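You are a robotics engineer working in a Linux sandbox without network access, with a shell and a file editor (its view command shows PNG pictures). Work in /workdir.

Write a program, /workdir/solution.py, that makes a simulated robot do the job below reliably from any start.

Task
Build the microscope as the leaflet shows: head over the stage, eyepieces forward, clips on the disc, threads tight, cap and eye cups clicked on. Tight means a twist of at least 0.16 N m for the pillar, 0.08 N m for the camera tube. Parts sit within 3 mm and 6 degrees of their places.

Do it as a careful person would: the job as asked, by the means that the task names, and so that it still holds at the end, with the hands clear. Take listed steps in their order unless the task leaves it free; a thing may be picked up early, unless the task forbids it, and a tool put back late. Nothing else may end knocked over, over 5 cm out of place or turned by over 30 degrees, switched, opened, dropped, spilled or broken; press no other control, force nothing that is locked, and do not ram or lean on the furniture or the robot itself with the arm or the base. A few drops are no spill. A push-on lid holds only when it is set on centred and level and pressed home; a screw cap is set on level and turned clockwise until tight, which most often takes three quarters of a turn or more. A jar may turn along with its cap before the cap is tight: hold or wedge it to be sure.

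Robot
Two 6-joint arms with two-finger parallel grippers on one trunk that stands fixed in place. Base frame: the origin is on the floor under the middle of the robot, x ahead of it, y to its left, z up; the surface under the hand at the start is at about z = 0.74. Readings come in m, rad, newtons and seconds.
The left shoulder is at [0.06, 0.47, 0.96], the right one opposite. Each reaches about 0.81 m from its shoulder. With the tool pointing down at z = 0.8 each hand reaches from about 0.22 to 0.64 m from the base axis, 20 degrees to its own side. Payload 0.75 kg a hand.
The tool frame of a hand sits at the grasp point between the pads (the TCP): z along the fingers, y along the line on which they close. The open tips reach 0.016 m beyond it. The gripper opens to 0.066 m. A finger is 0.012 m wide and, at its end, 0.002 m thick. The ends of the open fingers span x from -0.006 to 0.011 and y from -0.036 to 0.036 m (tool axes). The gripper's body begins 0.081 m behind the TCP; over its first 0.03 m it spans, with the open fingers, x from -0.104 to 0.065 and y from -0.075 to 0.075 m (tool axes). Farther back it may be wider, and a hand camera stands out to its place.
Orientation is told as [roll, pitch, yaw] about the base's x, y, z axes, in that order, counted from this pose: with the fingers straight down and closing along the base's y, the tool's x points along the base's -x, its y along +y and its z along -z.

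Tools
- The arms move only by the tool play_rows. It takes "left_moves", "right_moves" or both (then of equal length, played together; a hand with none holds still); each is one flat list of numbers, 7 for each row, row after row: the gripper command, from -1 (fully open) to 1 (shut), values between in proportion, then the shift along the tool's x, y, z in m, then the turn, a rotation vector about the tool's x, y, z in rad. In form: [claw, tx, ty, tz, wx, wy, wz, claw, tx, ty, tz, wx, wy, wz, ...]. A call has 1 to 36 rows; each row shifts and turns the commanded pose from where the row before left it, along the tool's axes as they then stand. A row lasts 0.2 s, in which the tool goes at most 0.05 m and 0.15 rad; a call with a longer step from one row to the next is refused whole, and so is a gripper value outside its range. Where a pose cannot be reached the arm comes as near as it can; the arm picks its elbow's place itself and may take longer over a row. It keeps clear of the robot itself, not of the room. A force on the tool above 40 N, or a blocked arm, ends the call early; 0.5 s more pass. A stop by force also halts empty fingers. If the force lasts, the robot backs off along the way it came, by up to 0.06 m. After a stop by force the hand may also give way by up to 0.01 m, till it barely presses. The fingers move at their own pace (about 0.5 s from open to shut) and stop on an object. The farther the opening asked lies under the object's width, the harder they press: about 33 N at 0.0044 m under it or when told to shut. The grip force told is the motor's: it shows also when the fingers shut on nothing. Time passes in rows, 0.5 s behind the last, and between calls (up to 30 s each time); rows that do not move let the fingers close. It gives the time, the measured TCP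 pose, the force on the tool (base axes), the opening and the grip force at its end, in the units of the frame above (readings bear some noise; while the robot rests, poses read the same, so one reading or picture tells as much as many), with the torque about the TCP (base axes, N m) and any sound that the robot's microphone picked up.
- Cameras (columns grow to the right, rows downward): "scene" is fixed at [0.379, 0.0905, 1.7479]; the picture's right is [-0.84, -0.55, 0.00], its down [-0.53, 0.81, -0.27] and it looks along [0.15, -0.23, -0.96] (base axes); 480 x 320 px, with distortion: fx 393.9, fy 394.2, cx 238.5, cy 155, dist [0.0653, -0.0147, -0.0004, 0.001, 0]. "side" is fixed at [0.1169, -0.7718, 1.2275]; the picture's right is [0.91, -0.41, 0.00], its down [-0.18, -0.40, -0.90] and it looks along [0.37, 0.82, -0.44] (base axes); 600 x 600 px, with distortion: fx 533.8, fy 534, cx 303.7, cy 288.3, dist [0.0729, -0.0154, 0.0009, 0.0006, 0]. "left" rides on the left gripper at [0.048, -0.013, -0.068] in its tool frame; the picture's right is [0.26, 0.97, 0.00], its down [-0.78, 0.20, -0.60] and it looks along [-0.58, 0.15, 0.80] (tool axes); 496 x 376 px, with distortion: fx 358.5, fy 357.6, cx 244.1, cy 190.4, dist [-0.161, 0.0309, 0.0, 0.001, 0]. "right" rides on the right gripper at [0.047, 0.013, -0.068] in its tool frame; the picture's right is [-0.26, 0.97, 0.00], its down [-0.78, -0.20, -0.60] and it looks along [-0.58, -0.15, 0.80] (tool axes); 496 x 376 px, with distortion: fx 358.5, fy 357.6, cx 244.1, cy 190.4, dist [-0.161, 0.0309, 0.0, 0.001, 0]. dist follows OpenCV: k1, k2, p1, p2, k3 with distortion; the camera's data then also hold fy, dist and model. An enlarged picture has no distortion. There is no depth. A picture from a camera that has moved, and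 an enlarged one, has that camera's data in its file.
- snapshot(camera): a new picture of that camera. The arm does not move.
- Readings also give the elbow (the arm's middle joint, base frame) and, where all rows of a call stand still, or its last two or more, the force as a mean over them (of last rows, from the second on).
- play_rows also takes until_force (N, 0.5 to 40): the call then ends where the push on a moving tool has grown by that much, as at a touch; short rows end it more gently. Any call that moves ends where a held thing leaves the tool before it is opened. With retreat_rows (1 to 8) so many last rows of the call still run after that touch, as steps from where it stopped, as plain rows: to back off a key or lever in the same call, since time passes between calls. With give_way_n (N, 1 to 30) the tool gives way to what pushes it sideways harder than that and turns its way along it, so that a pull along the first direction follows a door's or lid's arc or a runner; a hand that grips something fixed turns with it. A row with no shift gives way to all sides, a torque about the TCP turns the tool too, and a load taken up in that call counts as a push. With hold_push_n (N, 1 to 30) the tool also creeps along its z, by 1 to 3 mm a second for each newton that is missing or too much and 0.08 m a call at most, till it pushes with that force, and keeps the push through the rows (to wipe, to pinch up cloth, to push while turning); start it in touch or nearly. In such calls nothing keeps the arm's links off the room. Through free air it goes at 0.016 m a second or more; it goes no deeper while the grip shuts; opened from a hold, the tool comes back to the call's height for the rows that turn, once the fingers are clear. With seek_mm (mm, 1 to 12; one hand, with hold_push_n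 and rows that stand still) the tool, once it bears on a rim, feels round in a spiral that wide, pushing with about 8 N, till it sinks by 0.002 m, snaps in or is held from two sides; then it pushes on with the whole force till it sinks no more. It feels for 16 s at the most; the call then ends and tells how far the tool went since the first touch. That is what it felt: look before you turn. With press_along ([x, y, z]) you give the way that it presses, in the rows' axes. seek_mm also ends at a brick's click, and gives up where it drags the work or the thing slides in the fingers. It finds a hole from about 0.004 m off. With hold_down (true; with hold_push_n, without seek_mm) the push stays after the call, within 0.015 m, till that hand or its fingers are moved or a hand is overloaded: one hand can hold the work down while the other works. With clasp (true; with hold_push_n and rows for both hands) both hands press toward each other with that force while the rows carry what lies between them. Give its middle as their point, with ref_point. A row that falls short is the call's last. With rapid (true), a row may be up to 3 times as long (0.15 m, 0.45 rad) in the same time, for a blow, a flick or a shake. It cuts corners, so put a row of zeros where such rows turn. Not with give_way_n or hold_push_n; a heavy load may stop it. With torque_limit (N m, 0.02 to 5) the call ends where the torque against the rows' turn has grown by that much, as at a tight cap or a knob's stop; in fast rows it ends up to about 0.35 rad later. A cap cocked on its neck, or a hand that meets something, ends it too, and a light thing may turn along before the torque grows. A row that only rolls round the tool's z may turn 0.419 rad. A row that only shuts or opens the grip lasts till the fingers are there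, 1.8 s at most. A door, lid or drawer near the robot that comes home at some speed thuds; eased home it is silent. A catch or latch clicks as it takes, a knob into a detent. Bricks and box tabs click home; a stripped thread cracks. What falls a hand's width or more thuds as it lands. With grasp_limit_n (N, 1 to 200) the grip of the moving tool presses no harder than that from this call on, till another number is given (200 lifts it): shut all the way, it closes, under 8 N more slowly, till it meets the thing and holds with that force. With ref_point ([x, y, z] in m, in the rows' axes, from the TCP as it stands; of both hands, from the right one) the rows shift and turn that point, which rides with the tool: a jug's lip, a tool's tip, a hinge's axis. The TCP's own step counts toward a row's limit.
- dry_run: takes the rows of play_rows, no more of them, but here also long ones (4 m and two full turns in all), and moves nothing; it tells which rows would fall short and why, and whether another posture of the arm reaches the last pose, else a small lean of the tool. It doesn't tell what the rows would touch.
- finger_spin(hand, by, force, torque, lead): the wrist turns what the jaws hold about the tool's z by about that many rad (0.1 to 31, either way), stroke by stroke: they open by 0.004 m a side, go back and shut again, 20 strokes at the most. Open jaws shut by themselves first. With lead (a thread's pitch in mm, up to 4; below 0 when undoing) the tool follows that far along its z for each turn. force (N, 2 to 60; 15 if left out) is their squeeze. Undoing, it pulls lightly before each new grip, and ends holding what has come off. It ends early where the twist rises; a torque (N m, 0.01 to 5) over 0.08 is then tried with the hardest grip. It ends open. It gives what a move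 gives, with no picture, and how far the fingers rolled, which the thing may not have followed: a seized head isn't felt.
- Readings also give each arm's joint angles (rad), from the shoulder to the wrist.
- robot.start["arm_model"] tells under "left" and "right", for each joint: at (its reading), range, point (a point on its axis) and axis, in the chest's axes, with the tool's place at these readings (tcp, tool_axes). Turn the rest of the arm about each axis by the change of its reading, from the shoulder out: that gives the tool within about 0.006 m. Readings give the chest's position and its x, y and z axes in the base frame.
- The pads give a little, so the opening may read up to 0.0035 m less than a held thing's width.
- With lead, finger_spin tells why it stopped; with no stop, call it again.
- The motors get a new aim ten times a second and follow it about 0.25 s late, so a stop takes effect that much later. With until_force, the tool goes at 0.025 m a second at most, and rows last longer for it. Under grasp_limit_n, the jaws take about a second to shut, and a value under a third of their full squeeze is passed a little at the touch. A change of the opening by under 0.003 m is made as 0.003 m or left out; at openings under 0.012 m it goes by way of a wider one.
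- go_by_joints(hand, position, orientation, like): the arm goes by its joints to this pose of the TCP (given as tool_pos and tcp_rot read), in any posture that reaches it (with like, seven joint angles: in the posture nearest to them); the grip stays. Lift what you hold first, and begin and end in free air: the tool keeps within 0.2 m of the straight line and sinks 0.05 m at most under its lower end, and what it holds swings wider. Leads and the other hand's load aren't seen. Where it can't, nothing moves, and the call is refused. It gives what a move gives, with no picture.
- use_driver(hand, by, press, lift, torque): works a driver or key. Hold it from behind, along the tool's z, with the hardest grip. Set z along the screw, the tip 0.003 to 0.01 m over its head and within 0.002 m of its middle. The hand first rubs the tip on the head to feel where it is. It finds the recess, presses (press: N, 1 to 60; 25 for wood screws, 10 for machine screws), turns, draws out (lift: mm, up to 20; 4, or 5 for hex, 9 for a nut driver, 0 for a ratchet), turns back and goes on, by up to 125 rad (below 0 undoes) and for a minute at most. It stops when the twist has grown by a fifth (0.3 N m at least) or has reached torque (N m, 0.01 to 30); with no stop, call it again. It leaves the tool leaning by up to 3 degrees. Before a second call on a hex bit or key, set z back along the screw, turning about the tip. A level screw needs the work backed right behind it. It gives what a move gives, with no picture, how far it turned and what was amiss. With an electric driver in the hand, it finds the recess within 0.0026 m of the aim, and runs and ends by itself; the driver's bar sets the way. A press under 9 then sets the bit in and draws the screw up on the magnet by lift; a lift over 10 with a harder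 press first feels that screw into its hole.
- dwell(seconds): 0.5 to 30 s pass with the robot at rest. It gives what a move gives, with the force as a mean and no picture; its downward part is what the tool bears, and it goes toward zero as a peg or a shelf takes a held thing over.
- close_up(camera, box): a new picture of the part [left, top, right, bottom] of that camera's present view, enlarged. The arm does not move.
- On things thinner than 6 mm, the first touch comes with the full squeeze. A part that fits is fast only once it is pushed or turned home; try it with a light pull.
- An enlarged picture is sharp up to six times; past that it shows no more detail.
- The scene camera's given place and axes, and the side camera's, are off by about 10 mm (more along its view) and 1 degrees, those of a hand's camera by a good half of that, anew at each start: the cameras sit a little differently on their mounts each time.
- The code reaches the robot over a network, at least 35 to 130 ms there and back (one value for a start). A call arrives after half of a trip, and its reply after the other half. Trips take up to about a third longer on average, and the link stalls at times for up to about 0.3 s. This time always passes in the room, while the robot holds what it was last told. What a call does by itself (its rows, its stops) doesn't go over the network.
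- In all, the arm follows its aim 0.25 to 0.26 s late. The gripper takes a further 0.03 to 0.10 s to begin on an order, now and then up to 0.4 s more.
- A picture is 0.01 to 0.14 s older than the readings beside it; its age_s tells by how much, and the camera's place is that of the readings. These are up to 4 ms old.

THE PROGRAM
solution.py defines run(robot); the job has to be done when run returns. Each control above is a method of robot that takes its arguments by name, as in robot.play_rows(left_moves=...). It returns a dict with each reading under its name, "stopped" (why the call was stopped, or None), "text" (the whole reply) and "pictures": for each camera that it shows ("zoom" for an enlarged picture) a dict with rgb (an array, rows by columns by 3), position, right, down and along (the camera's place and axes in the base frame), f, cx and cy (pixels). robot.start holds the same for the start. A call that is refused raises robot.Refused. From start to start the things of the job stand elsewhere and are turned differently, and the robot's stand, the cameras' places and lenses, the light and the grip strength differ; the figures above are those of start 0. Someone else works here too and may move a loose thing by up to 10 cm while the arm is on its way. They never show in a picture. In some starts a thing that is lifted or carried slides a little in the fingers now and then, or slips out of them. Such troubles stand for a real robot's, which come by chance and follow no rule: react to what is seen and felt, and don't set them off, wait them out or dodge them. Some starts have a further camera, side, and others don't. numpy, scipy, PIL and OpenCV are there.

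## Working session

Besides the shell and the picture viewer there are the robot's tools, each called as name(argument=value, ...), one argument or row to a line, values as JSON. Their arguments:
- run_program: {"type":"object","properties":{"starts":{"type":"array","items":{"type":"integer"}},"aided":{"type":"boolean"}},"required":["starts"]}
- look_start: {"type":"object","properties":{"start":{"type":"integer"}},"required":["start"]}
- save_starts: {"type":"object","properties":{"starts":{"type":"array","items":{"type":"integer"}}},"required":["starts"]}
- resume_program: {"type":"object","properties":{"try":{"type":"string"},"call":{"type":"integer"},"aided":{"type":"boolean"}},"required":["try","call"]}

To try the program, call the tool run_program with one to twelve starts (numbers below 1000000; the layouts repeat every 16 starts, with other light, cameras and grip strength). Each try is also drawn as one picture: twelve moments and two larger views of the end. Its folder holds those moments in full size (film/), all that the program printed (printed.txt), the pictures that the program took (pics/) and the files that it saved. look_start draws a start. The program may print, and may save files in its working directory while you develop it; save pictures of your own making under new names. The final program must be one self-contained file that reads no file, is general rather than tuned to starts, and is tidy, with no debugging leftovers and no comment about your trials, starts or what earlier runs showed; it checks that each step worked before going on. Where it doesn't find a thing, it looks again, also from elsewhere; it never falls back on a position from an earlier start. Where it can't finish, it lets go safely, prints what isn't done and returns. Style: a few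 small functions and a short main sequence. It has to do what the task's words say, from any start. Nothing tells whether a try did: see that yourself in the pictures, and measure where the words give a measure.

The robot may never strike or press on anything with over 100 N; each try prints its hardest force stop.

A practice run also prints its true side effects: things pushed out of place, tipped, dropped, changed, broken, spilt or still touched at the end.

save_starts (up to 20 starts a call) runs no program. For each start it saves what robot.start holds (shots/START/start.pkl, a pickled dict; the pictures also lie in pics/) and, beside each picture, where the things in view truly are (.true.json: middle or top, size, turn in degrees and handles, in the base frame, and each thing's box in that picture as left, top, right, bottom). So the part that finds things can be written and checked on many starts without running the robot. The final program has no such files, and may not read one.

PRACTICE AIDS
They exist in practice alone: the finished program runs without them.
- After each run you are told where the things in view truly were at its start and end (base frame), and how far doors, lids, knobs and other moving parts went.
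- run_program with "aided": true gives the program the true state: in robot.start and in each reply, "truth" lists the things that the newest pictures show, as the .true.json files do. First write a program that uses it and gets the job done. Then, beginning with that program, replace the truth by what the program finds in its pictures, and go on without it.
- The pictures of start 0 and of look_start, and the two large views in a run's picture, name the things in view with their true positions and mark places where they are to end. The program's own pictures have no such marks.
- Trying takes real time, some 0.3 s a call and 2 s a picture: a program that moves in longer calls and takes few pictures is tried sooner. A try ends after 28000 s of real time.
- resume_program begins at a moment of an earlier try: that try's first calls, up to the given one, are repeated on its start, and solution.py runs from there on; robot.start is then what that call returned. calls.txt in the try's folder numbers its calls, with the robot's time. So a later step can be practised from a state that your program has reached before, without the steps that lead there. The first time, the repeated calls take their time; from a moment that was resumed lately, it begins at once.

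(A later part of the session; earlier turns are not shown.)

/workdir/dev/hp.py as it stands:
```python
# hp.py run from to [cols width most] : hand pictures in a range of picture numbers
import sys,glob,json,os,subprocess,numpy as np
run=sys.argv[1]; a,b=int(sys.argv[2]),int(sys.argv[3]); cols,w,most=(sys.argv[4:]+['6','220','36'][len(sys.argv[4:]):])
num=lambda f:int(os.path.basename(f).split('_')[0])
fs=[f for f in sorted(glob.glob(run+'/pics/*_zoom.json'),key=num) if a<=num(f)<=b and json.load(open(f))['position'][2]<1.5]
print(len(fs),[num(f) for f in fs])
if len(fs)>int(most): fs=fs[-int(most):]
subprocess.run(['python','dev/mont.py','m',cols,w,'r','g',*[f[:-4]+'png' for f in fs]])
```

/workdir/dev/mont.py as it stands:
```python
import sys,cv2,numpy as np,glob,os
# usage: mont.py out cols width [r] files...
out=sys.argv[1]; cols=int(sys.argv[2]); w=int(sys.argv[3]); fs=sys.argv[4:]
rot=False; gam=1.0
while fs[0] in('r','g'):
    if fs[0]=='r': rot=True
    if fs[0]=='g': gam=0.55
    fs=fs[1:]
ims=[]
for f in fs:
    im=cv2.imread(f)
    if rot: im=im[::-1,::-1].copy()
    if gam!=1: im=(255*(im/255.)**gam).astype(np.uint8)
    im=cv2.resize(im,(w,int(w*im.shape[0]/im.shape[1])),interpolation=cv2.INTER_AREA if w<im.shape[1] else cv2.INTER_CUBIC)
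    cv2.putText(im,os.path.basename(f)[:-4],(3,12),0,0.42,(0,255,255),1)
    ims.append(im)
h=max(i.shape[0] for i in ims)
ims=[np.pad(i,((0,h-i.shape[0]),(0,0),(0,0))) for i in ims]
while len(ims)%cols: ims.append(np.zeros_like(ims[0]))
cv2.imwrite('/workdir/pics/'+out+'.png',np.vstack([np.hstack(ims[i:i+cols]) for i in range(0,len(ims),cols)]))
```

View /workdir/runs/059_start66/film.png

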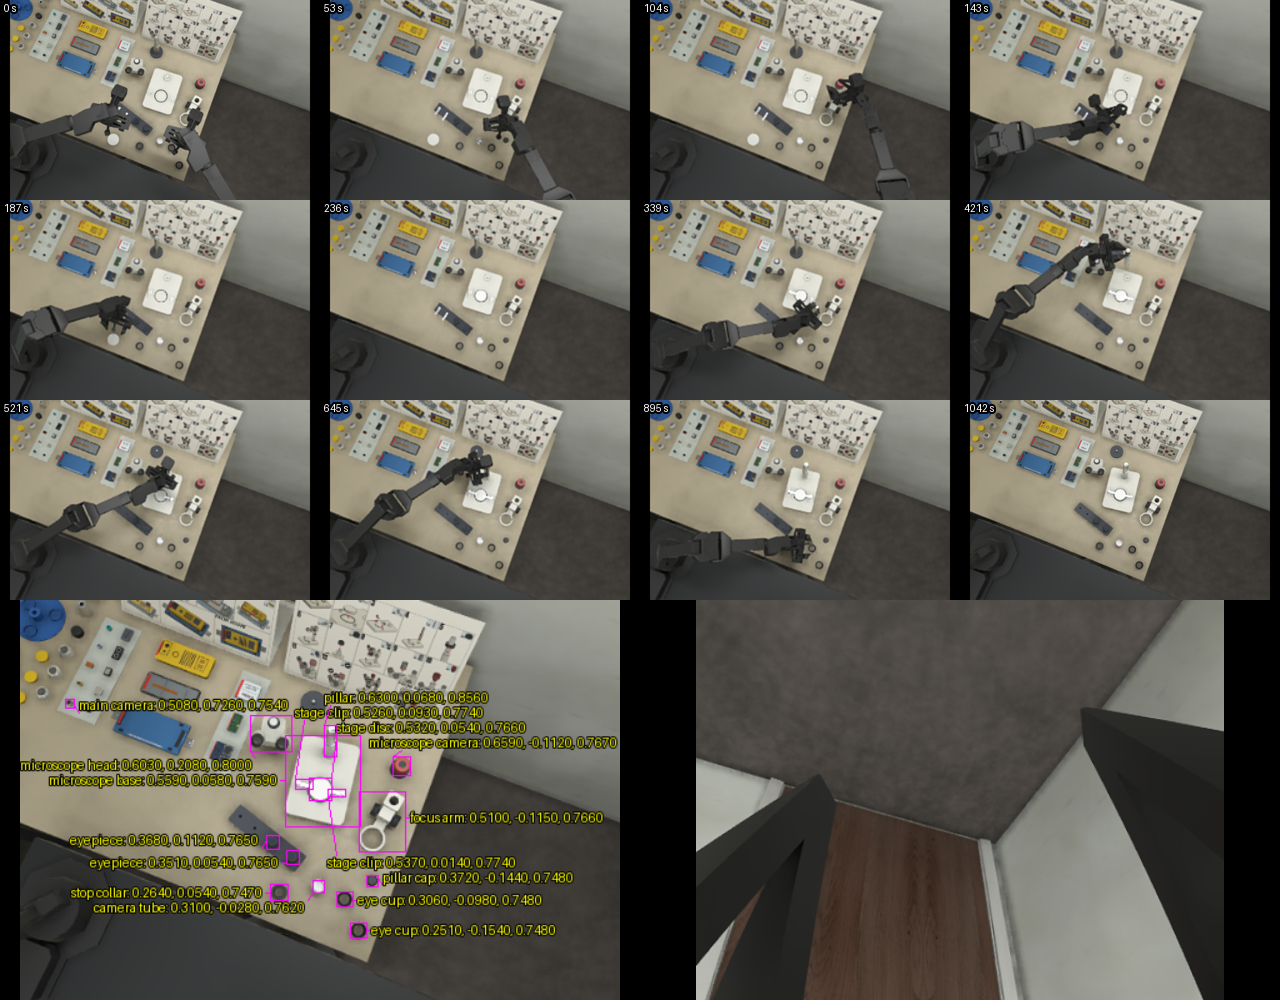

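```bash
cd /workdir; cat src/g_survey.py; cat dev/sv.py; ls runs/059_start66/pics | head -40
```

```text
# ---------------------------------------------------------------- finding the things with the scene camera

AREA = np.array([[0.14, -0.38], [0.8, 0.42]])
FLAT = [0.02, 0.02, 1e-4, 1e-4, 1e-4, 0.1]
STANDING = [0.02, 0.02, 0.0015, 0.004, 0.004, 0.2]
LOOSE, CLOSE = [0.008] * 3 + [0.15] * 3, [0.001] * 3 + [0.02] * 3
SHADES = {"disc": 1.45, "tube": 1.0, "collar": 0.45, "cap": 0.43, "cup": 0.24}


def overview(room):
    """A plan view of the work place at 1 mm a pixel, joined from enlarged parts of the scene camera's picture."""
    whole = View(room.robot.start["pictures"]["scene"])
    x, y, z = whole.T[:3, 3]
    size = np.rint(1000 * (AREA[1] - AREA[0])[::-1]).astype(int)
    plan_view = View({"position": [x, y, z], "right": [0, -1, 0], "down": [-1, 0, 0], "along": -UP, "f": 1000 * (z - TABLE),
                      "cx": 1000 * (AREA[1, 1] - y), "cy": 1000 * (AREA[1, 0] - x), "rgb": np.zeros((*size[::-1], 3), np.uint8)})
    grid = np.array([(a, b, TABLE) for a in np.linspace(*AREA[:, 0], 12) for b in np.linspace(*AREA[:, 1], 12)])
    wanted = np.clip(whole.pixels(put(grid, inv(whole.T))), 0, whole.size)
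    tile = whole.size * whole.f / plan_view.f * 1.1
    low, high = np.maximum(wanted.min(0) - 3, 0), np.minimum(wanted.max(0) + 3, whole.size)
    rays = lambda view: view.T[:3, :3] @ [[1, 0, -view.centre[0]], [0, 1, -view.centre[1]], [0, 0, view.f]]
    for corner in itertools.product(*map(np.linspace, low, high - tile, np.ceil((high - low) / (tile - 5)).astype(int))):
        if ((wanted > corner) & (wanted < corner + tile)).all(1).any():
            part = View(room.robot.close_up(camera="scene", box=[int(a) for a in (*corner, *corner + tile)])["pictures"]["zoom"])
            cv2.warpPerspective(part.rgb, np.linalg.solve(rays(plan_view), rays(part)), size, plan_view.rgb, borderMode=cv2.BORDER_TRANSPARENT)
    plan_view.T[2, 3] += room.scene_error
    return plan_view


def blank(view, thing):
    """Takes a thing that has been found out of the further search."""
    for rings, _ in thing.mesh.placed(inv(view.T) @ thing.T):
        hull = cv2.convexHull(view.pixels(rings.reshape(-1, 3)).astype(np.int32))
        cv2.fillConvexPoly(view.slopes, hull, (0, 0))
        cv2.polylines(view.slopes, [hull], True, (0, 0), 5)


def doubt(view, kind, mesh, T):
    """What speaks against a fit: its share outside the picture, and a brightness beside the table's that is not this kind's."""
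    uv = view.pixels(put(mesh.tree.data, T)).astype(int)
    inside = np.clip(uv, 0, view.size - 1)
    shade = (np.median(view.rgb[inside[:, 1], inside[:, 0]]) + 1) / np.median(view.rgb[200:600, 200:700])
    return 0.4 * ((uv != inside).any(1).mean() + abs(np.log(shade / SHADES.get(kind, shade))))


def hunt(view, mesh, starts, spread, count, others=()):
    """The best fits, with their qualities, of a shape that is slid level from these poses."""
    peaks = [slide(view, mesh, inv(view.T) @ T, 42, others, np.array([1, 1, 0])) for T in starts]
    return [search(view, mesh, [T], spread, others, 0.006) for T, _ in sorted(peaks, key=lambda peak: -peak[1])[:count]]


def tiles(view, mesh):
    """The places on the table near which the plan view has edges left."""
    edges = np.argwhere(np.linalg.norm(view.slopes, axis=2) > 0.55)[:, ::-1]
    grid = np.array(list(itertools.product(np.arange(0.2, 0.78, 0.08), np.arange(-0.31, 0.34, 0.08), [TABLE])))
    return [p for p, uv in zip(grid, view.pixels(put(grid, inv(view.T)))) if (abs(edges - uv).max(1) < 42 + 400 * mesh.radius).sum() > 30]


def find(view, thing, least):
    """Searches the table for an upright thing with what it holds; tells whether it was found with this quality."""
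    mesh = Mesh(*thing.mesh.solids, *(solid for rider in thing.riders if not rider.fitted for solid in rider.mesh.placed(inv(thing.T) @ rider.T)))
    for headings in [[0]] if thing.kind in ROUND else [range(-30, 31, 5), range(0, 360, 5)]:
        starts = [yawed(p, np.radians(a)) for p in tiles(view, mesh) for a in headings]
        fits = hunt(view, mesh, starts, unspun(thing.kind, FLAT), 12)
        T, quality = max(fits, key=lambda found: found[1] - doubt(view, thing.kind, mesh, found[0]), default=(0, 0))
        if quality > least:
            thing.move_to(view.T @ T)
            return True
    return False


def keep_news(room, view, sought):
    """Leaves in the plan view only the edges that may be the sought things': new ones that belong to no known thing."""
    if room.settled is not None:
        change = (cv2.blur(np.linalg.norm(view.slopes - room.settled, axis=2), (3, 3)) > 0.3).astype(np.uint8)
        view.slopes *= cv2.dilate(cv2.erode(change, np.ones((3, 3))), np.ones((7, 7)))[..., None]
    for thing in room.things:
        may_bear = room.settled is not None and thing.kind in ("base", "disc", "rest", "foot")
        if thing not in sought and thing.parent not in sought and not may_bear:
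            blank(view, thing)


def review(room):
    """Looks over the table and searches it for each loose thing that is not seen as it was last; marks those that stay lost."""
    view = overview(room)
    edges, match = view.slopes.copy(), lambda thing: locate(room, None, thing, view, FLAT if thing.upright else CLOSE)
    seen = {thing: match(thing) for thing in room.things if thing.parent is None and not thing.lost}
    sought = [thing for thing in seen if seen[thing] < max(0.3, thing.match - 0.1)]
    keep_news(room, view, sought + [thing for thing in room.things if thing.lost])
    for thing in sought:
        if find(view, thing, max(0.33 if thing.kind == "foot" else 0.42, seen[thing] + 0.1, thing.match - 0.2)):
            seen[thing] = match(thing)
            for part in (thing, *thing.riders):
                blank(view, part)
        else:
            thing.lost = thing.kind in GRIPS or not thing.match
    for thing in seen:
        thing.match = seen[thing] if thing in sought or not thing.match else thing.match
    if not any(thing.lost for thing in room.things):
        room.settled = edges
    return view


def survey(room):
    """Lists the things and finds them; the size of the base in the picture tells the scene camera's true height."""
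    for kind in ("base", "rest", "head", "arm", "foot", "cradle", "disc", "cap", "cup", "cup", "collar", "tube"):
        holder = Thing(kind, frame((-1, 0, TABLE)))
        room.things.append(holder)
        for part, place, heading in HOLDERS.get(kind, ()):
            room.things.append(Thing(part, holder.T @ yawed(place, heading)))
            room.things[-1].join(holder)
    base, view = room.one("base"), overview(room)
    if find(view, base, 0.42) and locate(room, None, base, view, [0.02, 0.02, 0.05, 1e-4, 1e-4, 0.1]) > 0.6:
        room.scene_error = TABLE - base.T[2, 3]
    base.T = frame((-1, 0, TABLE))
    for _ in range(3):
        for thing in room.things:
            thing.lost = False
        review(room)
        missing = [thing.kind for thing in room.things if thing.lost]
        if not missing:
            room.left_edge = max(0.18, room.one("head").T[1, 3] + 0.055)
            room.right_edge = min(thing.T[1, 3] for thing in room.things)
            return
    raise Trouble("not found: " + ", ".join(missing))


# ---------------------------------------------------------------- finding a part that may have fallen

SLIGHT = [(0, 0), (15, 0), (-15, 0), (0, 15), (0, -15)]
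LEANS = {"clip": [(0, 0), (0, 13), (90, 0), (-90, 0), (0, 158), (0, 180)],
         "head": SLIGHT + [(0, -73), (0, 90), (0, 160), (75, 30), (-75, 30)],
         "arm": SLIGHT + [(0, 90), (0, -169), *((side * x, y) for x, y in ((38, 4), (80, 28), (90, 0)) for side in (1, -1))],
         "pillar": [(0, 0), (0, 80), (0, 90), (0, 100)], "disc": [(0, 0), (0, 15), (0, 30)], "collar": [(0, 0), (0, 15), (0, 30), (0, 90)]}


def resting(mesh, lean):
    """The pose in which a shape, leaning by these degrees about x and y, has its middle over the origin and rests on it."""
    R = rot(np.radians([*lean, 0]))
    return frame([*-(R @ mesh.middle)[:2], -(mesh.v @ R[2]).min()], R)


def guesses(view, thing, places, spread, others=()):
    """Poses of a part that rests near one of these places, leaning any way; the best fitting come first."""
    found = []
    for lean in LEANS.get(thing.kind, [(0, a) for a in (0, 20, 40, 60, 78, 90, 102, 135, 180)]):
        rest = resting(thing.mesh, lean)
        count = 1 if thing.kind in ROUND and lean[1] % 180 == 0 else int(np.clip(900 * thing.mesh.radius, 24, 72))
        starts = [yawed(p, 2 * np.pi * k / count) for p in places for k in range(count)]
        found += [(quality, view.T @ T @ rest) for T, quality in hunt(view, Mesh(*thing.mesh.placed(rest)), starts, spread, 3, others)]
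    return [T for _, T in sorted(found, key=lambda guess: -guess[0])]


def ground(room, thing):
    """The height of what a part may be lying on."""
    points = np.concatenate([put(other.mesh.tree.data, other.T) for other in room.but(thing)]) - put(thing.mesh.middle, thing.T) * [1, 1, 0]
    return points[(np.hypot(*points.T[:2]) < 0.012) & (points[:, 2] < TABLE + 0.06), 2].max(initial=TABLE)


def agreement(room, arm, thing, views, T):
    """Fits a part to these pictures from one pose; gives how well it agrees with them and with the other parts' places, and the pose."""
    thing.T = T
    qualities = [locate(room, arm, thing, view, spread, span) for spread, span in ((LOOSE, 0.006), (CLOSE, 0.002)) for view in views]
    points = put(thing.mesh.tree.data[::5], thing.T)
    overlap = max(np.mean(t.mesh.tree.query(put(points, inv(t.T)), distance_upper_bound=0.002)[0] < 1) for t in room.but(thing) if t.kind not in HOLDERS)
    shown, whole = (sum(len(outline(view, thing.mesh, inv(view.T) @ thing.T, room.scene(view, arm, thing)[first:])[0]) for view in views) for first in (0, -1))
    return np.mean(qualities[2:]) * (1 - overlap) * np.sqrt(shown / (whole + 1)) + 0.02 * thing.upright, thing.T


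def make_out(room, thing):
    """Looks at the place of a part from two sides; gives the pose that agrees best with both pictures, and how well."""
    arm, lead, middle = room.nearest_first(thing)[0], thing.T, frame(thing.mesh.middle * [1, 1, 0.8 if thing.kind == "clip" else 1])
    views = [go_and_look(room, arm, thing) for _ in range(2)]
    places = [(*put(thing.mesh.middle, lead)[:2], z) for z in {TABLE, ground(room, thing)}]
    starts = [T for view in views for T in guesses(view, thing, places, LOOSE, room.scene(view, arm, thing)[-1:])[:8]]
    best = max((agreement(room, arm, thing, views, T) for T in (lead, *starts)), key=lambda option: option[0])
    turned = [best[1] @ middle @ frame(R=rot(np.pi * axis)) @ inv(middle) for axis in np.eye(3) if thing.kind in ("tube", "clip")]
    return max([best] + [agreement(room, arm, thing, views, T) for T in turned], key=lambda option: option[0])


def look_for(room, plan_view, thing):
    """Finds a lost part however it lies, by going to each place where the plan view shows something like it."""
    last, leads = thing.T, [thing.T] * (thing.parent is not None)
    for T in guesses(plan_view, thing, tiles(plan_view, thing.mesh), FLAT):
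        ours = room.settled is not None or T[1, 3] < room.left_edge
        if ours and len(leads) < 3 and all(np.linalg.norm(put(thing.mesh.middle, T) - put(thing.mesh.middle, U)) > 0.03 for U in leads):
            leads.append(T)
    for thing.T in [*leads, last]:
        with contextlib.suppress(Trouble):
            quality, T = make_out(room, thing)
            if quality > 0.44:
                if np.linalg.norm(T[:3, 3] - last[:3, 3]) > 0.005:
                    thing.join(None)
                thing.T, thing.lost, thing.match = tidied(thing, T, last), False, 0.0
                return
    thing.T, room.settled = last, None


def tidied(thing, T, last):
    """A pose that is nearly upright is made so; a round part keeps its last spin near its last place, and else has its y axis level."""
    if thing.kind in ROUND:
        toward = last[:3, 0] if T[:3, 2] @ last[:3, 2] > 0.99 else UP
        T = T @ yawed((0, 0, 0), np.arctan2(toward @ T[:3, 1], toward @ T[:3, 0]))
    if T[2, 2] > 0.995:
        T = yawed((*T[:2, 3], TABLE if T[2, 3] < TABLE + 0.002 else T[2, 3]), np.arctan2(T[1, 0], T[0, 0]))
    return T


def find_all(room, needed):
    """Makes sure where the loose things are."""
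    plan_view = review(room)
    for thing in room.things:
        if thing.lost:
            look_for(room, plan_view, thing)
    if needed.lost:
        raise Trouble(f"the {needed.kind} was not found")
# offline survey test: python dev/sv.py runprefix...
exec(open('/workdir/dev/off.py').read())
import builtins
def load_view(f):
    d=pickle.load(open(f[:-4]+'.pkl','rb')); T=d['T']
    v=View(dict(position=T[:3,3],right=T[:3,0],down=T[:3,1],along=T[:3,2],f=d['f'],cx=d['c'][0],cy=d['c'][1],rgb=cv2.imread(f)[:,:,::-1].copy())); return v,d
def report(room,d):
    tr=[true_pose(t) for t in d['truth'] if t['name'] in NAME]; B=next(T for k,T in tr if k=='base'); A=B@inv(room.one('base').T); out=[]
    for t in room.things:
        c=[T for k,T in tr if k==t.kind]
        if c and not t.fitted:
            e=min((twist(A@t.T,T) for T in c),key=lambda e:np.linalg.norm(e[:3])); out.append('%s %.1f%s'%(t.kind[:3],1000*np.linalg.norm(e[:2]),'' if t.kind in ROUND else '/%.0f'%np.degrees(e[5])))
    return ' '.join(out)
if __name__=='__main__':
  for r in sys.argv[1:]:
   for dd in sorted(glob.glob('/workdir/runs/%s*'%r)):
    f=sorted(glob.glob(dd+'/o*.png')+glob.glob(dd+'/o*.jpg'))[0]; room=Room(Fake(0)); H=[]
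    def overview(room):
        v,d=load_view(f); v.T[2,3]+=room.scene_error-d.get('err',0); return v
    def print(*a): H.append('%s %s'%(a[1][:3],a[2][1:]))
    t=time.time()
    try: survey(room)
    except Trouble as e: H.append(str(e))
    builtins.print(dd[-7:],'dz %.0f'%(1000*room.scene_error),'%.0fs'%(time.time()-t),' '.join(H),' '.join('%s%d'%(t.kind[:3],100*t.match) for t in room.things if t.kind in('cap','cup','collar')),'|',report(room,load_view(f)[1]),flush=True)
000_left.json
000_left.png
000_right.json
000_right.png
000_scene.json
000_scene.png
000_side.json
000_side.png
004_zoom.json
004_zoom.png
005_zoom.json
005_zoom.png
006_zoom.json
006_zoom.png
007_zoom.json
007_zoom.png
008_zoom.json
008_zoom.png
009_zoom.json
009_zoom.png
010_zoom.json
010_zoom.png
012_zoom.json
012_zoom.png
013_zoom.json
013_zoom.png
014_zoom.json
014_zoom.png
015_zoom.json
015_zoom.png
016_zoom.json
016_zoom.png
017_zoom.json
017_zoom.png
019_zoom.json
019_zoom.png
020_zoom.json
020_zoom.png
021_zoom.json
021_zoom.png
```

```bash
cd /workdir; python dev/hp.py runs/059_start75 0 400 5 300 15
```

```text
40 [26, 28, 31, 33, 36, 39, 41, 44, 49, 67, 69, 72, 74, 77, 79, 82, 84, 88, 107, 109, 122, 124, 131, 141, 153, 155, 169, 173, 178, 197, 208, 210, 221, 223, 234, 236, 246, 249, 259, 262]
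```

View /workdir/pics/m.png

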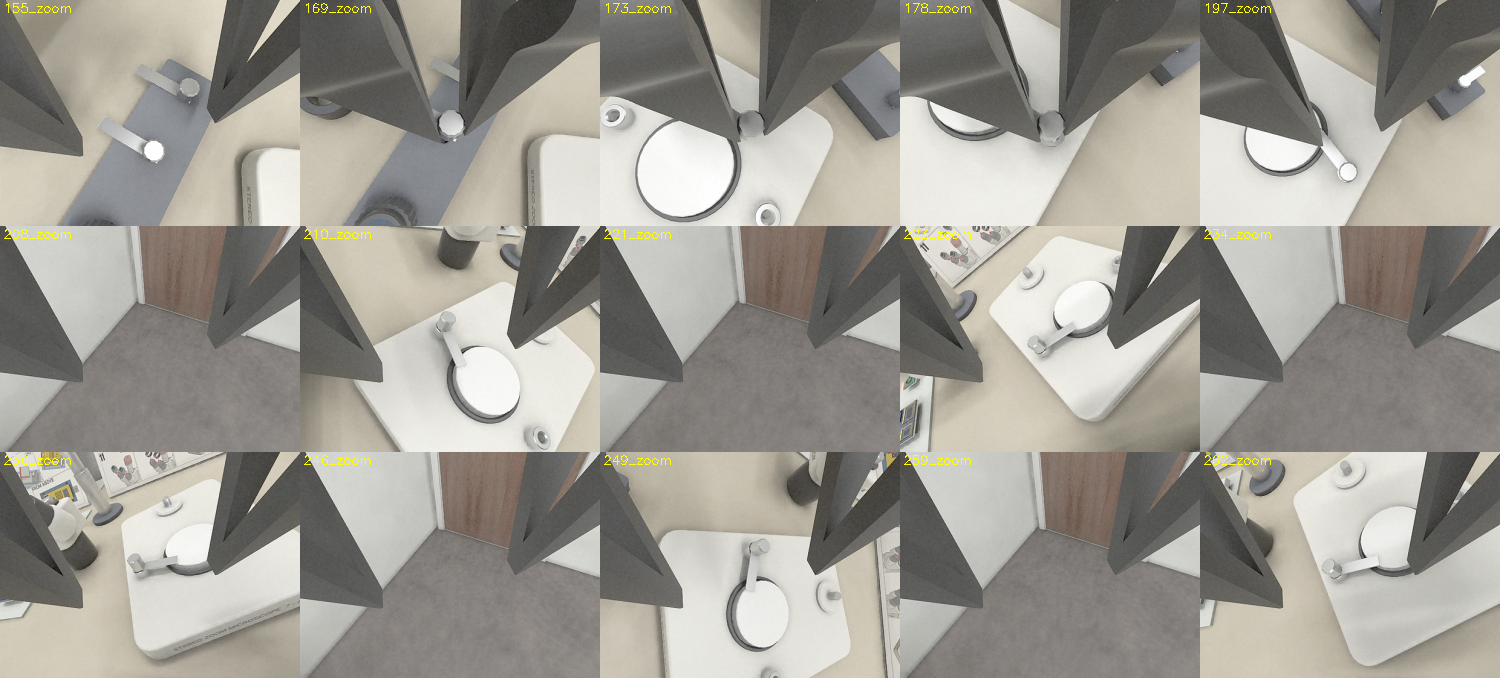

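```bash
cd /workdir; cat src/c_vision.py; cat dev/off.py | head -40; cat runs/059_start66/pics/004_zoom.json; head -24 runs/059_start66/calls.txt
```

```text
# ---------------------------------------------------------------- fitting shapes to pictures

class View:
    """An undistorted picture and the pose of its camera."""

    def __init__(self, picture):
        axes = np.array([picture["right"], picture["down"], picture["along"]]).T
        self.T = frame(picture["position"], Rotation.from_matrix(axes).as_matrix())
        self.f, self.centre, self.rgb = picture["f"], np.array([picture["cx"], picture["cy"]]), picture["rgb"]
        self.size = np.array(self.rgb.shape[1::-1])

    @cached_property
    def image(self):
        return cv2.GaussianBlur(np.sqrt(self.rgb.astype(np.float32) + 6) * 16, (0, 0), 0.7)

    @cached_property
    def slopes(self):
        grey = cv2.GaussianBlur(self.image, (0, 0), 1.0).mean(2)
        g = np.stack([cv2.Sobel(grey, -1, 1, 0), cv2.Sobel(grey, -1, 0, 1)], -1) / 8
        return g / (np.linalg.norm(g, axis=2, keepdims=True) + 2)

    def pixels(self, X):
        return self.centre + self.f * X[..., :2] / np.maximum(X[..., 2:], 1e-4)


def first_hit(X, scene):
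    """Depth and tone of the nearest face on the rays through the camera-frame points X."""
    u = X[:, :2] / X[:, 2:]
    depth, tone = np.full(len(X), 9.0), np.full(len(X), -1.0)
    for mesh, T in scene:
        V, n = put(mesh.v, T), mesh.n @ T[:3, :3].T
        d = (n * V[mesh.f[:, 0]]).sum(1)
        facing = (d < 0) & (V[mesh.f, 2].min(1) > 0.004)
        if not facing.any():
            continue
        quad = (V[:, :2] / np.maximum(V[:, 2:], 1e-4))[mesh.f[facing]]
        low, high = quad.min(1), quad.max(1)
        near = np.flatnonzero(((u >= low.min(0)) & (u <= high.max(0))).all(1))
        x, y = u[near, :1], u[near, 1:]
        i, j = np.nonzero((x >= low[:, 0]) & (x <= high[:, 0]) & (y >= low[:, 1]) & (y <= high[:, 1]))
        a = quad[j] - u[near[i], None]
        b = np.roll(a, -1, 1)
        inside = (a[..., 0] * b[..., 1] - a[..., 1] * b[..., 0] <= 1e-14).all(1)
        i, j = near[i[inside]], np.flatnonzero(facing)[j[inside]]
        z = d[j] / ((n[j, :2] * u[i]).sum(1) + n[j, 2])
        np.minimum.at(depth, i, z)
        tone[i[z <= depth[i]]] = mesh.tone[j[z <= depth[i]]]
    return depth, tone


def normals(view, P, D, T):
    uv = view.pixels(put(P, T))
    d = view.pixels(put(P + 1e-4 * D, T)) - uv
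    return uv, d[:, ::-1] * [-1, 1] / (np.linalg.norm(d, axis=1, keepdims=True) + 1e-12)


def outline(view, mesh, T, others, count=400):
    """Visible edge points of a mesh: their places and directions in it, the sign of the step in brightness, and how plainly they should show."""
    V = put(mesh.v, T)
    a, b = (((mesh.n @ T[:3, :3].T) * V[mesh.f[:, 0]]).sum(1) < 0)[mesh.side].T
    uv = view.pixels(V[mesh.e])
    k = np.flatnonzero(((a != b) | (a & b & mesh.crease)) & (V[mesh.e, 2].min(1) > 0.01)
                       & ((uv.max(1) > 0) & (uv.min(1) < view.size)).all(1))
    if not len(k):
        return np.zeros((0, 3)), np.zeros((0, 3)), np.zeros(0), np.zeros(0)
    run = np.cumsum(np.linalg.norm(uv[k, 1] - uv[k, 0], axis=1))
    s = np.arange(0.5, run[-1], np.clip(run[-1] / count / 2, 2.5, 8))
    i = np.searchsorted(run, s)
    start, end = mesh.v[mesh.e[k[i]]].transpose(1, 0, 2)
    P = end + (start - end) * ((run[i] - s) / np.diff(np.r_[0, run])[i])[:, None]
    D = (end - start) / np.linalg.norm(end - start, axis=1, keepdims=True)
    uv, n = normals(view, P, D, T)
    seen = ((uv > 3) & (uv < view.size - 4)).all(1)
    P, D, n, crease = P[seen], D[seen], n[seen], mesh.crease[k[i]][seen]
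    X = put(P, T)
    step = 0.6 * np.c_[n, np.zeros(len(n))] * X[:, 2:] / view.f
    z, tone = (a.reshape(2, -1) for a in first_hit(np.r_[X - step, X + step], [(mesh, T), *others]))
    z = z - X[:, 2]
    keep = (z.max(0) > -0.0006) & (z.min(0) > -0.004) & (
        (tone[0] != tone[1]) | (abs(z[0] - z[1]) > 0.002) | crease & (abs(z).max(0) < 0.002))
    tone = np.where(tone < 0, 0.5, tone)
    sign = np.sign(tone[1] - tone[0]) * (abs(tone[1] - tone[0]) > 0.3) * (tone.min(0) < 0.2)
    return P[keep], D[keep], sign[keep], np.where(tone.max(0) <= BLACK, 0.3, 1)[keep]


def nearest_edges(view, uv, n, sign, reach):
    """The offset along each normal to the best picture edge nearby, and that edge's weight; light bleeds into what is black."""
    s = np.arange(-np.ceil(reach) - 1, np.ceil(reach) + 1.01, 0.5)
    lines = [uv[:, None] + s[:, None] * n[:, None] + side * n[:, None, ::-1] * [-1, 1] for side in (-1.5, 0, 1.5)]
    values = sum(cv2.remap(view.image, m.astype(np.float32), None, cv2.INTER_LINEAR, borderMode=cv2.BORDER_REPLICATE) for m in lines) / 3
    s, g = s[1:-1], values[:, 2:] - values[:, :-2]
    e = np.linalg.norm(g, axis=2) / 1.73 * (g.sum(2) * sign[:, None] >= 0)
    true = e * (values[:, 1:-1].mean(2) / 160) ** (1.5 * abs(sign[:, None]))
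    mid = true[:, 1:-1]
    score = ((mid >= true[:, :-2]) & (mid > true[:, 2:])) * np.sqrt(e[:, 1:-1]) * np.exp(-0.5 * (s[1:-1] / (0.6 * reach)) ** 2)
    i, j = np.arange(len(e)), score.argmax(1) + 1
    a, b, c = true[i, j - 1], true[i, j], true[i, j + 1]
    offset = np.clip(s[j] + 0.25 * (a - c) / np.minimum(a - 2 * b + c, -1e-6), -reach - 1, reach + 1)
    return offset, (score.max(1) > 0) * e[i, j] ** 2 / (e[i, j] ** 2 + 16)


def fit(view, mesh, T, prior, spread, others=(), reaches=(8, 6, 4, 3, 2, 2, 1.5, 1.5)):
    """Refines a camera-frame pose on the picture's edges; also gives the share of the outline that is found."""
    stiffness = 1 / np.array(spread) ** 2
    for count, reach in enumerate(reaches):
        if count % 2 == 0:
            P, D, sign, plain = outline(view, mesh, T, others)
        if len(P) < 12:
            return T, 0.0
        uv, n = normals(view, P, D, T)
        offset, strength = nearest_edges(view, uv, n, sign, reach)
        X = put(P, T)
        g = (np.c_[n, -(n * X[:, :2]).sum(1) / X[:, 2]] * view.f / X[:, 2:]) @ T[:3, :3]
        A, d = np.c_[g, np.cross(P, g)], np.zeros(6)
        pull = stiffness * twist(np.eye(4), inv(T) @ prior)
        for _ in range(5):
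            w = 0.3 * strength / (1 + ((offset - A @ d) / (0.3 * reach)) ** 2) ** 2
            d = np.linalg.solve(A.T @ (A * w[:, None]) + np.diag(stiffness), A.T @ (w * offset) + pull)
        T = moved(T, d)
    return T, float(np.average(strength * np.exp(-(offset - A @ d) ** 2 / 2), weights=plain))


def slide(view, mesh, T, span, others=(), give=None):
    """Slides the outline over the picture by up to span pixels; gives the best overlay's pose and score.

    The camera is taken to have turned; with give, the thing to have shifted, by so much more easily along each of its axes."""
    P, D, sign, _ = outline(view, mesh, T, others, 150)
    if len(P) < 12:
        return T, 0.0
    uv, n = normals(view, P, D, T)
    slopes, total = np.pad(view.slopes, ((span, span), (span, span), (0, 0))), 0
    for (u, v), normal, s in zip(np.rint(uv).astype(int), n.astype(np.float32), sign):
        c = slopes[v:v + 2 * span + 1, u:u + 2 * span + 1] @ normal
        c = np.maximum(c * float(s), 0) * 1.26 if s else abs(c)
        total = total + c * c * c
    step = np.array(np.unravel_index(total.argmax(), total.shape))[::-1] - span
    a = put(P, T).mean(0)
    b = np.r_[a[:2] / a[2] + step / view.f, 1]
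    if give is None:
        return frame(R=rot(np.cross(a, b) / np.linalg.norm(a) / np.linalg.norm(b))) @ T, total.max() / len(uv)
    across = np.c_[np.eye(2), -b[:2]]
    return T @ frame(np.linalg.pinv(across @ (T[:3, :3] * give)) @ across @ -a * give), total.max() / len(uv)


def search(view, mesh, starts, spread, others, span):
    """The best of the fits that begin at these poses or up to span (m) beside them; the first pose is the likeliest."""
    found, give = [], np.array(spread[:3]) + 0.15 * max(spread[:3])
    for start in starts:
        pixels = int(np.clip(view.f * span / np.linalg.norm(put(mesh.middle, start)), 4, 60))
        for T in (start, slide(view, mesh, start, pixels, others, give)[0]):
            T, quality = fit(view, mesh, T, start, spread, others, (6, 5, 4, 3, 2, 2, 1.5, 1.5))
            shift = (inv(start) @ T)[:3, 3]
            odd = 2 * np.linalg.norm(shift) + 0.03 * max(0, np.linalg.norm(shift / np.maximum(give, span / 4)) - 2) ** 2
            found.append((quality - 0.04 * (start is not starts[0]) - odd, T, quality))
    return max(found, key=lambda option: option[0])[1:]
exec(open('/workdir/dev/cover.py').read().split("if __name__")[0])
def log(*a): pass
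def load_cp(p): return restore(None,base64.b64encode(zlib.compress(open(p,'rb').read())))
def load_trace(r): return pickle.load(open(glob.glob('/workdir/runs/%s*'%r)[0]+'/trace.pkl','rb'))
deg=lambda q:np.degrees(q).round().astype(int).tolist()
def who(room,arm,q,gap=None):
    pts,rad=hand_points(arm,q,arm.gap if gap is None else gap)
    out={t.kind:round(1000*(t.mesh.tree.query(put(pts,inv(t.T)))[0]-rad).min()) for t in room.things}
    out['furn']=round(1000*room.space(pts,rad,[]))
    return {k:v for k,v in sorted(out.items(),key=lambda kv:kv[1])[:4]}
{"position": [0.2399, -0.0361, 2.0756], "right": [0.367, -0.9302, 0.0], "down": [-0.9068, -0.3578, -0.2228], "along": [0.2073, 0.0818, -0.9749], "f": 1220.8, "cx": 432.9, "cy": 319.9, "age_s": 0.033}1 2.9 s go_by_joints
2 5.7 s go_by_joints
3 5.8 s close_up
4 5.9 s close_up
5 6.0 s close_up
6 6.2 s close_up
7 6.3 s close_up
8 6.4 s close_up
9 14.8 s close_up
10 15.0 s close_up
11 15.1 s close_up
12 15.2 s close_up
13 15.3 s close_up
14 15.5 s close_up
15 45.6 s close_up
16 45.7 s close_up
17 45.8 s close_up
18 46.0 s close_up
19 46.1 s close_up
20 46.2 s close_up
21 52.7 s play_rows
22 52.8 s close_up
23 55.1 s play_rows
24 55.2 s close_up
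```

```bash
cd /workdir; cat src/e_room.py; sed -n 60,136p src/b_shapes.py
```

```text
# ---------------------------------------------------------------- things, free space and ways through it

TABLE = 0.74
ROUND = set(SHAPES) - {"base", "rest", "head", "arm", "clip"}
HOLDERS = {"rest": [("eyepiece", (0, y, 0.004), 0) for y in (-0.019, -0.079)] + [("clip", (0, y, 0.008), np.pi) for y in (0.04, 0.086)],
           "foot": [("pillar", (0, 0, 0.008), 0)], "cradle": [("camera", (0, 0, 0.002), 0)]}


class Thing:
    """A part or holder and its pose; it rides on the holder that it stands in or on the part that it has been fitted to."""

    def __init__(self, kind, T):
        self.kind, self.T, self.mesh, self.parent, self.riders = kind, T, SHAPES[kind], None, []
        self.match, self.lost, self.tries = 0.0, False, 0

    @property
    def upright(self):
        return self.T[2, 2] > 0.995

    @property
    def fitted(self):
        return self.parent is not None and self.parent.kind not in HOLDERS

    def move_to(self, T):
        for rider in self.riders:
            rider.move_to(T @ inv(self.T) @ rider.T)
        self.T = T

    def join(self, parent):
        if self.parent is not None:
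            self.parent.riders.remove(self)
        if parent is not None:
            parent.riders.append(self)
        self.parent = parent


def heavy(thing):
    return thing is not None and MASS.get(thing.kind, 0) > 0.2


def solid_points(spacing, *sections):
    """Points on a solid that is given by sections (x0, x1, y0, y1, z at x0, z at x1)."""
    return Mesh(loft([[(x1, y0, z1), (x1, y1, z1), (x0, y1, z0), (x0, y0, z0)] for x0, x1, y0, y1, z0, z1 in sections], BLACK)).cloud(spacing)


FINGER = np.r_[solid_points(0.005, (-23, 15, 5, 23, -34, -34), (-5, 5, 0, 2, 16, 16)),
               solid_points(0.012, (-30, 23, 6, 28, -78, -78), (-30, 23, 6, 28, -52, -52), (-23, 15, 5, 23, -34, -34))]
FINGER = FINGER[np.argsort(-FINGER[:, 2])]
TIPS = 2 * int((FINGER[:, 2] > -0.004).sum())
PALM = np.r_[solid_points(0.014, (-36, 29, -75, 75, -118, -118), (-30, 23, -75, 75, -78, -78)),
             solid_points(0.012, (38, 61, -24, 24, -90, -80), (38, 52, -24, 24, -76, -66)),
             solid_points(0.014, (-115, -76, -26, 26, -129, -145), (-101, -40, -26, 26, -94, -118))]


def hand_points(arm, q, gap):
    """Points on the hand and forearm, each with a radius; the fingertips come first."""
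    T, (_, _, at_joint) = arm.pose(q), forward(arm.shoulder, q + arm.errors[:6])
    finger = FINGER + [0, gap / 2, 0]
    near = put(np.r_[np.stack([finger, finger * [1, -1, 1]], 1).reshape(-1, 3), PALM], T)
    links = np.r_[np.linspace(put(-0.125 * UP, T), at_joint[4], 4), np.linspace(at_joint[4], at_joint[2], 9)]
    return np.r_[near, links], np.repeat([0, 0.01, 0.045], [2 * len(FINGER), len(PALM), len(links)])


def step_aside(arm, q, rng):
    """A posture near this one: swung about the wrist, drawn back and raised, or changed at random."""
    overloaded, near = arm.overload(q, arm.held) > SPARE, None
    if rng.random() < 0.25 + 0.6 * overloaded:
        raised = q - np.eye(6)[2] * overloaded * rng.random() * max(0, q[2] - 0.22)
        R = rot([*rng.uniform(-0.15, 0.15, 2), 0]) @ rot(rng.uniform(-1.3, 1.3) * UP) @ forward(arm.shoulder, q)[0][:3, :3]
        near = inverse(arm.shoulder, frame(forward(arm.shoulder, raised)[2][4] + HAND * R[:, 2], R), q)
    elif rng.random() < 0.5:
        back, rise = rng.uniform(0, 0.12, 2) * rng.integers(2, size=2) + 0.01
        near = arm.joints(shifted(arm.pose(q) @ frame(-back * UP), rise * UP))
    if near is not None and (near > LOW + [0, 0, 0.08, 0, 0.12, 0]).all() and (near < HIGH).all() and abs(near - q).max() < 1.6:
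        return near
    step = rng.uniform(0.05, 0.5) * rng.normal([0, -0.6, 0, 0, 0, 0], [0.5, 0.5, 0.8, 0.7, 0.7, 0.7])
    return np.clip(q + step * [1, not overloaded, 1, 1, 1, 1], LOW + [0, 0, 0.25, 0, 0.15, 0], HIGH)


def route(arm, goal, passable):
    """The shortest chain of passable legs that is found as two trees of postures grow from the ends, or None."""
    rng, outward, inward, tried = np.random.default_rng(int(arm.reply["clock"])), [[arm.q]], [[goal]], set()
    length = lambda chain: np.linalg.norm(np.diff(chain, axis=0) * [2, 2, 1.3, 0.6, 0.6, 0.3], axis=1).sum()
    for growth in (0, 12, 12, 16, 24, 32, 48, 64):
        for _ in range(growth):
            ahead, behind = (tree[int(len(tree) * rng.random() ** 2)] for tree in (outward, inward))
            a, b = step_aside(arm, ahead[-1], rng), step_aside(arm, behind[0], rng)
            outward += [ahead + [a]] * passable(ahead[-1], a)
            inward += [[b] + behind] * passable(b, behind[0])
        pairs = set(itertools.product(range(len(outward)), range(len(inward)))) - tried
        for i, j in sorted(pairs, key=lambda pair: length(outward[pair[0]] + inward[pair[1]]))[:100]:
            tried.add((i, j))
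            if passable(outward[i][-1], inward[j][0]):
                return outward[i][1:] + inward[j]


class Room:
    """The things on the table and the two arms."""

    def __init__(self, robot):
        self.robot, self.things = robot, []
        self.right_edge, self.left_edge, self.scene_error, self.settled = -0.26, 0.18, 0.0, None
        self.arms = [Arm(robot, name) for name in ("right", "left")]

    def all(self, kind):
        return [thing for thing in self.things if thing.kind == kind]

    def one(self, kind):
        return self.all(kind)[0]

    def but(self, *things):
        return [thing for thing in self.things if thing not in things]

    def other(self, arm):
        return self.arms[arm is self.arms[0]]

    def nearest_first(self, thing):
        return sorted(self.arms, key=lambda arm: np.linalg.norm(thing.T[:3, 3] - arm.shoulder))

    def space(self, points, radii, things, spared=()):
        """The least distance of these balls from the furniture and the things; fingertips may come near the spared ones."""
        x, y, z = (points - [np.mean([arm.errors[9] for arm in self.arms]), 0, 0]).T
        furniture = np.minimum.reduce([z - TABLE + 0.006 * (np.arange(len(z)) < TIPS) * bool(spared),
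                                       np.maximum(x - 0.19, z - 0.84),
                                       np.maximum((0.765 - x) * 0.88 + (z - TABLE) * 0.47, z - 1.03),
                                       np.maximum.reduce([self.left_edge - y, 0.42 - x, z - TABLE - 0.025])])
        least = min(0.06, (furniture - radii).min())
        centres = np.reshape([put(thing.mesh.middle, thing.T) for thing in things], (-1, 3))
        for thing, distance in zip(things, (cdist(centres, points) - radii).min(1)):
            if distance - thing.mesh.radius > least:
                continue
            first, room_for = (TIPS, np.maximum(radii[TIPS:] - 0.007, 0)) if thing in spared else (0, radii)
            local, tree = put(points[first:], inv(thing.T)), thing.mesh.tree
            near = np.linalg.norm(np.maximum(0, np.maximum(tree.mins - local, local - tree.maxes)), axis=1) - room_for < least
            if near.any():
                least = min(least, (tree.query(local[near])[0] - room_for[near]).min())
        return least

    def clearance(self, arm, q, gap=None, things=None, spared=(), load=None, alone=True):
        """The free space round the arm at these joint readings, and round the load (points in the tool frame)."""
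        points, radii = hand_points(arm, q, arm.gap if gap is None else gap)
        if load is not None:
            points, radii = np.r_[points, put(load, arm.pose(q))], np.r_[radii, np.zeros(len(load))]
        least = self.space(points, radii, things or self.but(arm.held), spared)
        other = self.other(arm)
        if not alone and np.linalg.norm(other.reading[:3, 3] - points[0]) < 0.5:
            theirs, their_radii = hand_points(other, other.q, other.gap)
            distance, k = cKDTree(theirs).query(points)
            least = min(least, (distance - radii - their_radii[k]).min() - 0.01)
        return least

    def travel(self, arm, goal, margin=0.03):
        """Takes the arm and its load to these joint readings, round whatever stands between."""
        load = None if arm.held is None else put(arm.held.mesh.coarse, arm.hold)
        room_at = lambda q: self.clearance(arm, q, load=load, alone=False)
        lean = lambda q: np.arccos(min(1, (arm.pose(q) @ arm.hold)[2, 2])) if heavy(arm.held) else 0
        ends = [(arm.pose(q)[:3, 3], room_at(q)) for q in (arm.q, goal)]

        def free(q):
            tip, least = arm.pose(q)[:3, 3], margin / ease
            return lean(q) < 0.35 * ease + max(lean(arm.q), lean(goal)) \
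                and room_at(q) >= min(least, *(space + 5 * least * np.linalg.norm(tip - end) - 0.002 for end, space in ends))

        def passable(a, b):
            path = np.linspace(a, b, 2 + int(abs((b - a) * [2, 2, 1.3, 1, 1, 0.6]).max() / 0.05))[1:]
            return bool(b[1] > a[1] - 0.001 or all(arm.overload(q, arm.held) < SPARE + 0.05 * (ease - 1) for q in path)) \
                and all(free(q) for first in (3, 1, 2, 0) for q in path[first::4])

        for ease in (1, 1.5, 2.3, 3.5):
            if stops := route(arm, goal, passable):
                return arm.sweep(*stops)
        raise Trouble(f"no free way for the {arm.name} arm")

    def home(self, arm):
        side = np.sign(arm.shoulder[1])
        return inverse(arm.shoulder, tool([0.24, 0.7 * side, 1.06], 0.8 * side, 0.1))

    def park(self, arm):
        if abs(arm.q - self.home(arm)).max() > 0.1:
            self.travel(arm, self.home(arm))
            arm.jump(self.home(arm))

    def scene(self, view, arm=None, but=None):
        """Everything that may hide something else from this camera, in its frame."""
        world = inv(view.T)
        meshes = [(t.mesh, world @ t.T) for t in self.but(but, arm and arm.held)]
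        if arm is not None:
            meshes.append((fingers(arm.gap), inv(arm.mount)))
            if arm.held not in (None, but):
                meshes.append((arm.held.mesh, inv(arm.mount) @ arm.hold))
        return meshes


def strain(q):
    """How awkward a posture is: nearly stretched, with the wrist nearly straight or wound up."""
    if q is None or q[2] < 0.36 or q[4] < 0.24 or (q > HIGH - 0.05).any() or (q < LOW + 0.05).any():
        return np.inf
    return (0.6 / q[2]) ** 2 + (0.3 / q[4]) ** 2 + 0.1 * q[3] ** 2 + 0.04 * q[5] ** 2


def sights(room, arm, point, near, far, margin):
    """Easy and free postures from which the hand's camera looks at a point."""
    rng, outward = np.random.default_rng(int(arm.reply["clock"])), np.arctan2(*(point - arm.shoulder)[1::-1])
    for _ in range(2000):
        camera = tool(point, outward + rng.uniform(-1.2, 1.2), rng.uniform(0.3, 1.05), rng.uniform(-1.3, 1.3) + np.pi / 2)
        q = arm.joints(camera @ frame(-rng.uniform(near, far) * UP) @ inv(arm.mount))
        if strain(q) < 2.5 and room.clearance(arm, q) > margin:
            yield q

def in_metres(place):
    return frame(place[:3, 3] / 1000, place[:3, :3])


def lathe(profile, tone, place=np.eye(4), n=48):
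    r, z = np.array(profile, float).T
    a = np.arange(n) * 2 * np.pi / n
    return put(np.stack([np.outer(r, np.cos(a)), np.outer(r, np.sin(a)), np.outer(z, np.ones(n))], -1), place), tone


def rod(r, z0, z1, bevel=0):
    return [(0, z0), (r, z0), *([(r, z1 - bevel)] if bevel else []), (r - bevel, z1), (0, z1)]


def ring(bore, r, z0, z1, funnel=0, bevel=0):
    return [(bore, z0), *rod(r, z0, z1, bevel)[1:-1], (bore + funnel, z1), *([(bore, z1 - funnel)] if funnel else [])]


def loft(sections, tone, place=np.eye(4)):
    ends = [[np.mean(s, 0)] * len(s) for s in (sections[0], sections[-1])]
    return put(np.array([ends[0], *sections, ends[1]], float), place), tone


def plate(x0, x1, y, z, corner):
    a = np.radians(np.arange(4)[:, None] * 90 + np.linspace(0, 90, 6)).ravel()
    hubs = [[x1 - corner, y - corner], [x0 + corner, y - corner], [x0 + corner, corner - y], [x1 - corner, corner - y]]
    return np.c_[np.repeat(hubs, 6, 0) + corner * np.c_[np.cos(a), np.sin(a)], np.full(24, z)]


def slab(x0, x1, y, z0, z1, corner, tone, below=0, above=0):
    """A box with round corners, and with its lower and upper edges rounded by these radii."""
    arc = lambda r: [(r - r * np.cos(a), r - r * np.sin(a)) for a in np.radians([0, 30, 60, 90])[:4 if r else 1]]
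    levels = [(d, z0 + h) for d, h in arc(below)[::-1]] + [(d, z1 - h) for d, h in arc(above)]
    return loft([plate(x0 + d, x1 - d, y - d, z, corner - d) for d, z in levels], tone)


def fingers(gap):
    """Both fingers in the tool frame, for an opening in m."""
    g = gap * 500
    section = lambda x0, x1, i, o0, o1, z, s: [(x1, s * (g + i), z), (x1, s * (g + o1), z), (x0, s * (g + o0), z), (x0, s * (g + i), z)][::s]
    return Mesh(*[loft([section(-23, 15, 5.3, 18.5, 23.5, -34, s), section(-5, 5, 0, 1.6, 1.6, 16, s)], BLACK) for s in (1, -1)])


def ocular(side):
    """The mouth of one of the head's two slanted tubes."""
    return at(-43.7, 30 * side, 111.9, (0, -30, 0))


SHAPES = {
    "base": Mesh(slab(-105, 105, 75, 0, 22, 16, WHITE, 3.3, 3.3), lathe(ring(28.5, 32.6, 22, 22.4), BLACK, at(-28)),
                 *[lathe(ring(3.3, 7.4, 22, 30.3, 0.6), STEEL, at(-28, y), 24) for y in (56, -56)],
                 lathe(rod(18.7, 22, 24.8), WHITE, at(72), 32), lathe(rod(4.8, 24.8, 38.7, 1), STEEL, at(72), 24)),
    "disc": Mesh(lathe(rod(28, 0.5, 8.3), WHITE)),
    "clip": Mesh(lathe(rod(2.5, 0, 8), STEEL, n=16), lathe(rod(6.5, 9, 21.7, 1), STEEL, n=24), slab(-4, 38, 4.5, 8, 9, 0.2, STEEL)),
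    "pillar": Mesh(lathe([(0, 0), *((14, z) for z in np.linspace(0, 84.7, 4)), *((11, z) for z in np.linspace(84.7, 168, 6)),
                          (9.1, 171), (5.8, 171), (5.8, 177.3), (5.2, 178), (0, 178)], STEEL)),
    "collar": Mesh(lathe(ring(11.5, 19, 0, 14, 1.2), BLACK)),
    "arm": Mesh(slab(-20.1, 20.1, 20.1, 0, 52, 5.5, WHITE), lathe(rod(12.1, 52, 52.1), GREY, n=32),
                slab(-54, -20, 17.1, 0, 46, 2.7, WHITE, 0, 2.5), slab(-71, -53, 14, 0, 17.5, 1, WHITE),
                lathe(ring(25.5, 32, 0, 17.8, 2), WHITE, at(-100.2)),
                *[lathe(rod(15.7, 22, 36, 1.5), BLACK, at(-36.1, 0, 26, (90 * s, 0, 0)), 24) for s in (1, -1)]),
    "cap": Mesh(lathe(rod(13, 0, 16, 3), BLACK)),
    "head": Mesh(lathe([(0, 0), (23.3, 0), (24.8, 1.5), (24.8, 46), (0, 46)], BLACK), slab(-32.4, 33.3, 28.9, 46, 88, 12, WHITE, 2.7, 2.7),
                 lathe(rod(14.9, 88, 91.1), BLACK, at(15.3), 32), lathe(rod(10.6, 91.1, 99.1, 1), STEEL, at(15.3), 32),
                 *[lathe(ring(11.9, 15, -22, 0, 1.2, 0.5), BLACK, ocular(s), 32) for s in (1, -1)],
                 *[lathe([(0, -54), (17.7, -54), (18, -26.4), (15, -22), (0, -22)], [WHITE] * 3 + [GREY] * 2, ocular(s), 32) for s in (1, -1)]),
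    "tube": Mesh(lathe([(0, 20), (11.2, 20), (11.2, 0), (15.1, 0), (15.1, 9), (15.1, 42.7), (14.6, 44), (13.2, 44), (12, 42.7), (12, 22), (0, 22)],
                       [KNURLED] * 4 + [STEEL] * 7)),
    "camera": Mesh(lathe([(0, 0), (11.5, 0), (11.5, 18), (20, 18), (20, 48), (18, 50), (9, 50), (0, 50)], [BLACK] * 2 + [RED] * 4 + [BLACK] * 2)),
    "eyepiece": Mesh(lathe([(0, 0), (11.5, 0), (11.5, 19), (14.9, 19), (14.9, 35), (12, 35), (12, 42), (11, 43), (9, 43), (0, 43)],
                           [STEEL] * 2 + [BLACK] * 6 + [GREY] * 2)),
    "cup": Mesh(lathe([(12.4, 0), (16.2, 0), (16.2, 7.5), (18.2, 9.3), (18.2, 16.9), (15.9, 16.9), (13.5, 14.6), (13.5, 9.1), (12.4, 9.1)], BLACK)),
    "rest": Mesh(slab(-24, 24, 104, 0, 16, 3.5, GREY)),
    "cradle": Mesh(lathe(ring(12, 24, 0, 19.5), GREY)),
    "foot": Mesh(lathe(rod(34, 0, 7.5), GREY)),
}
```

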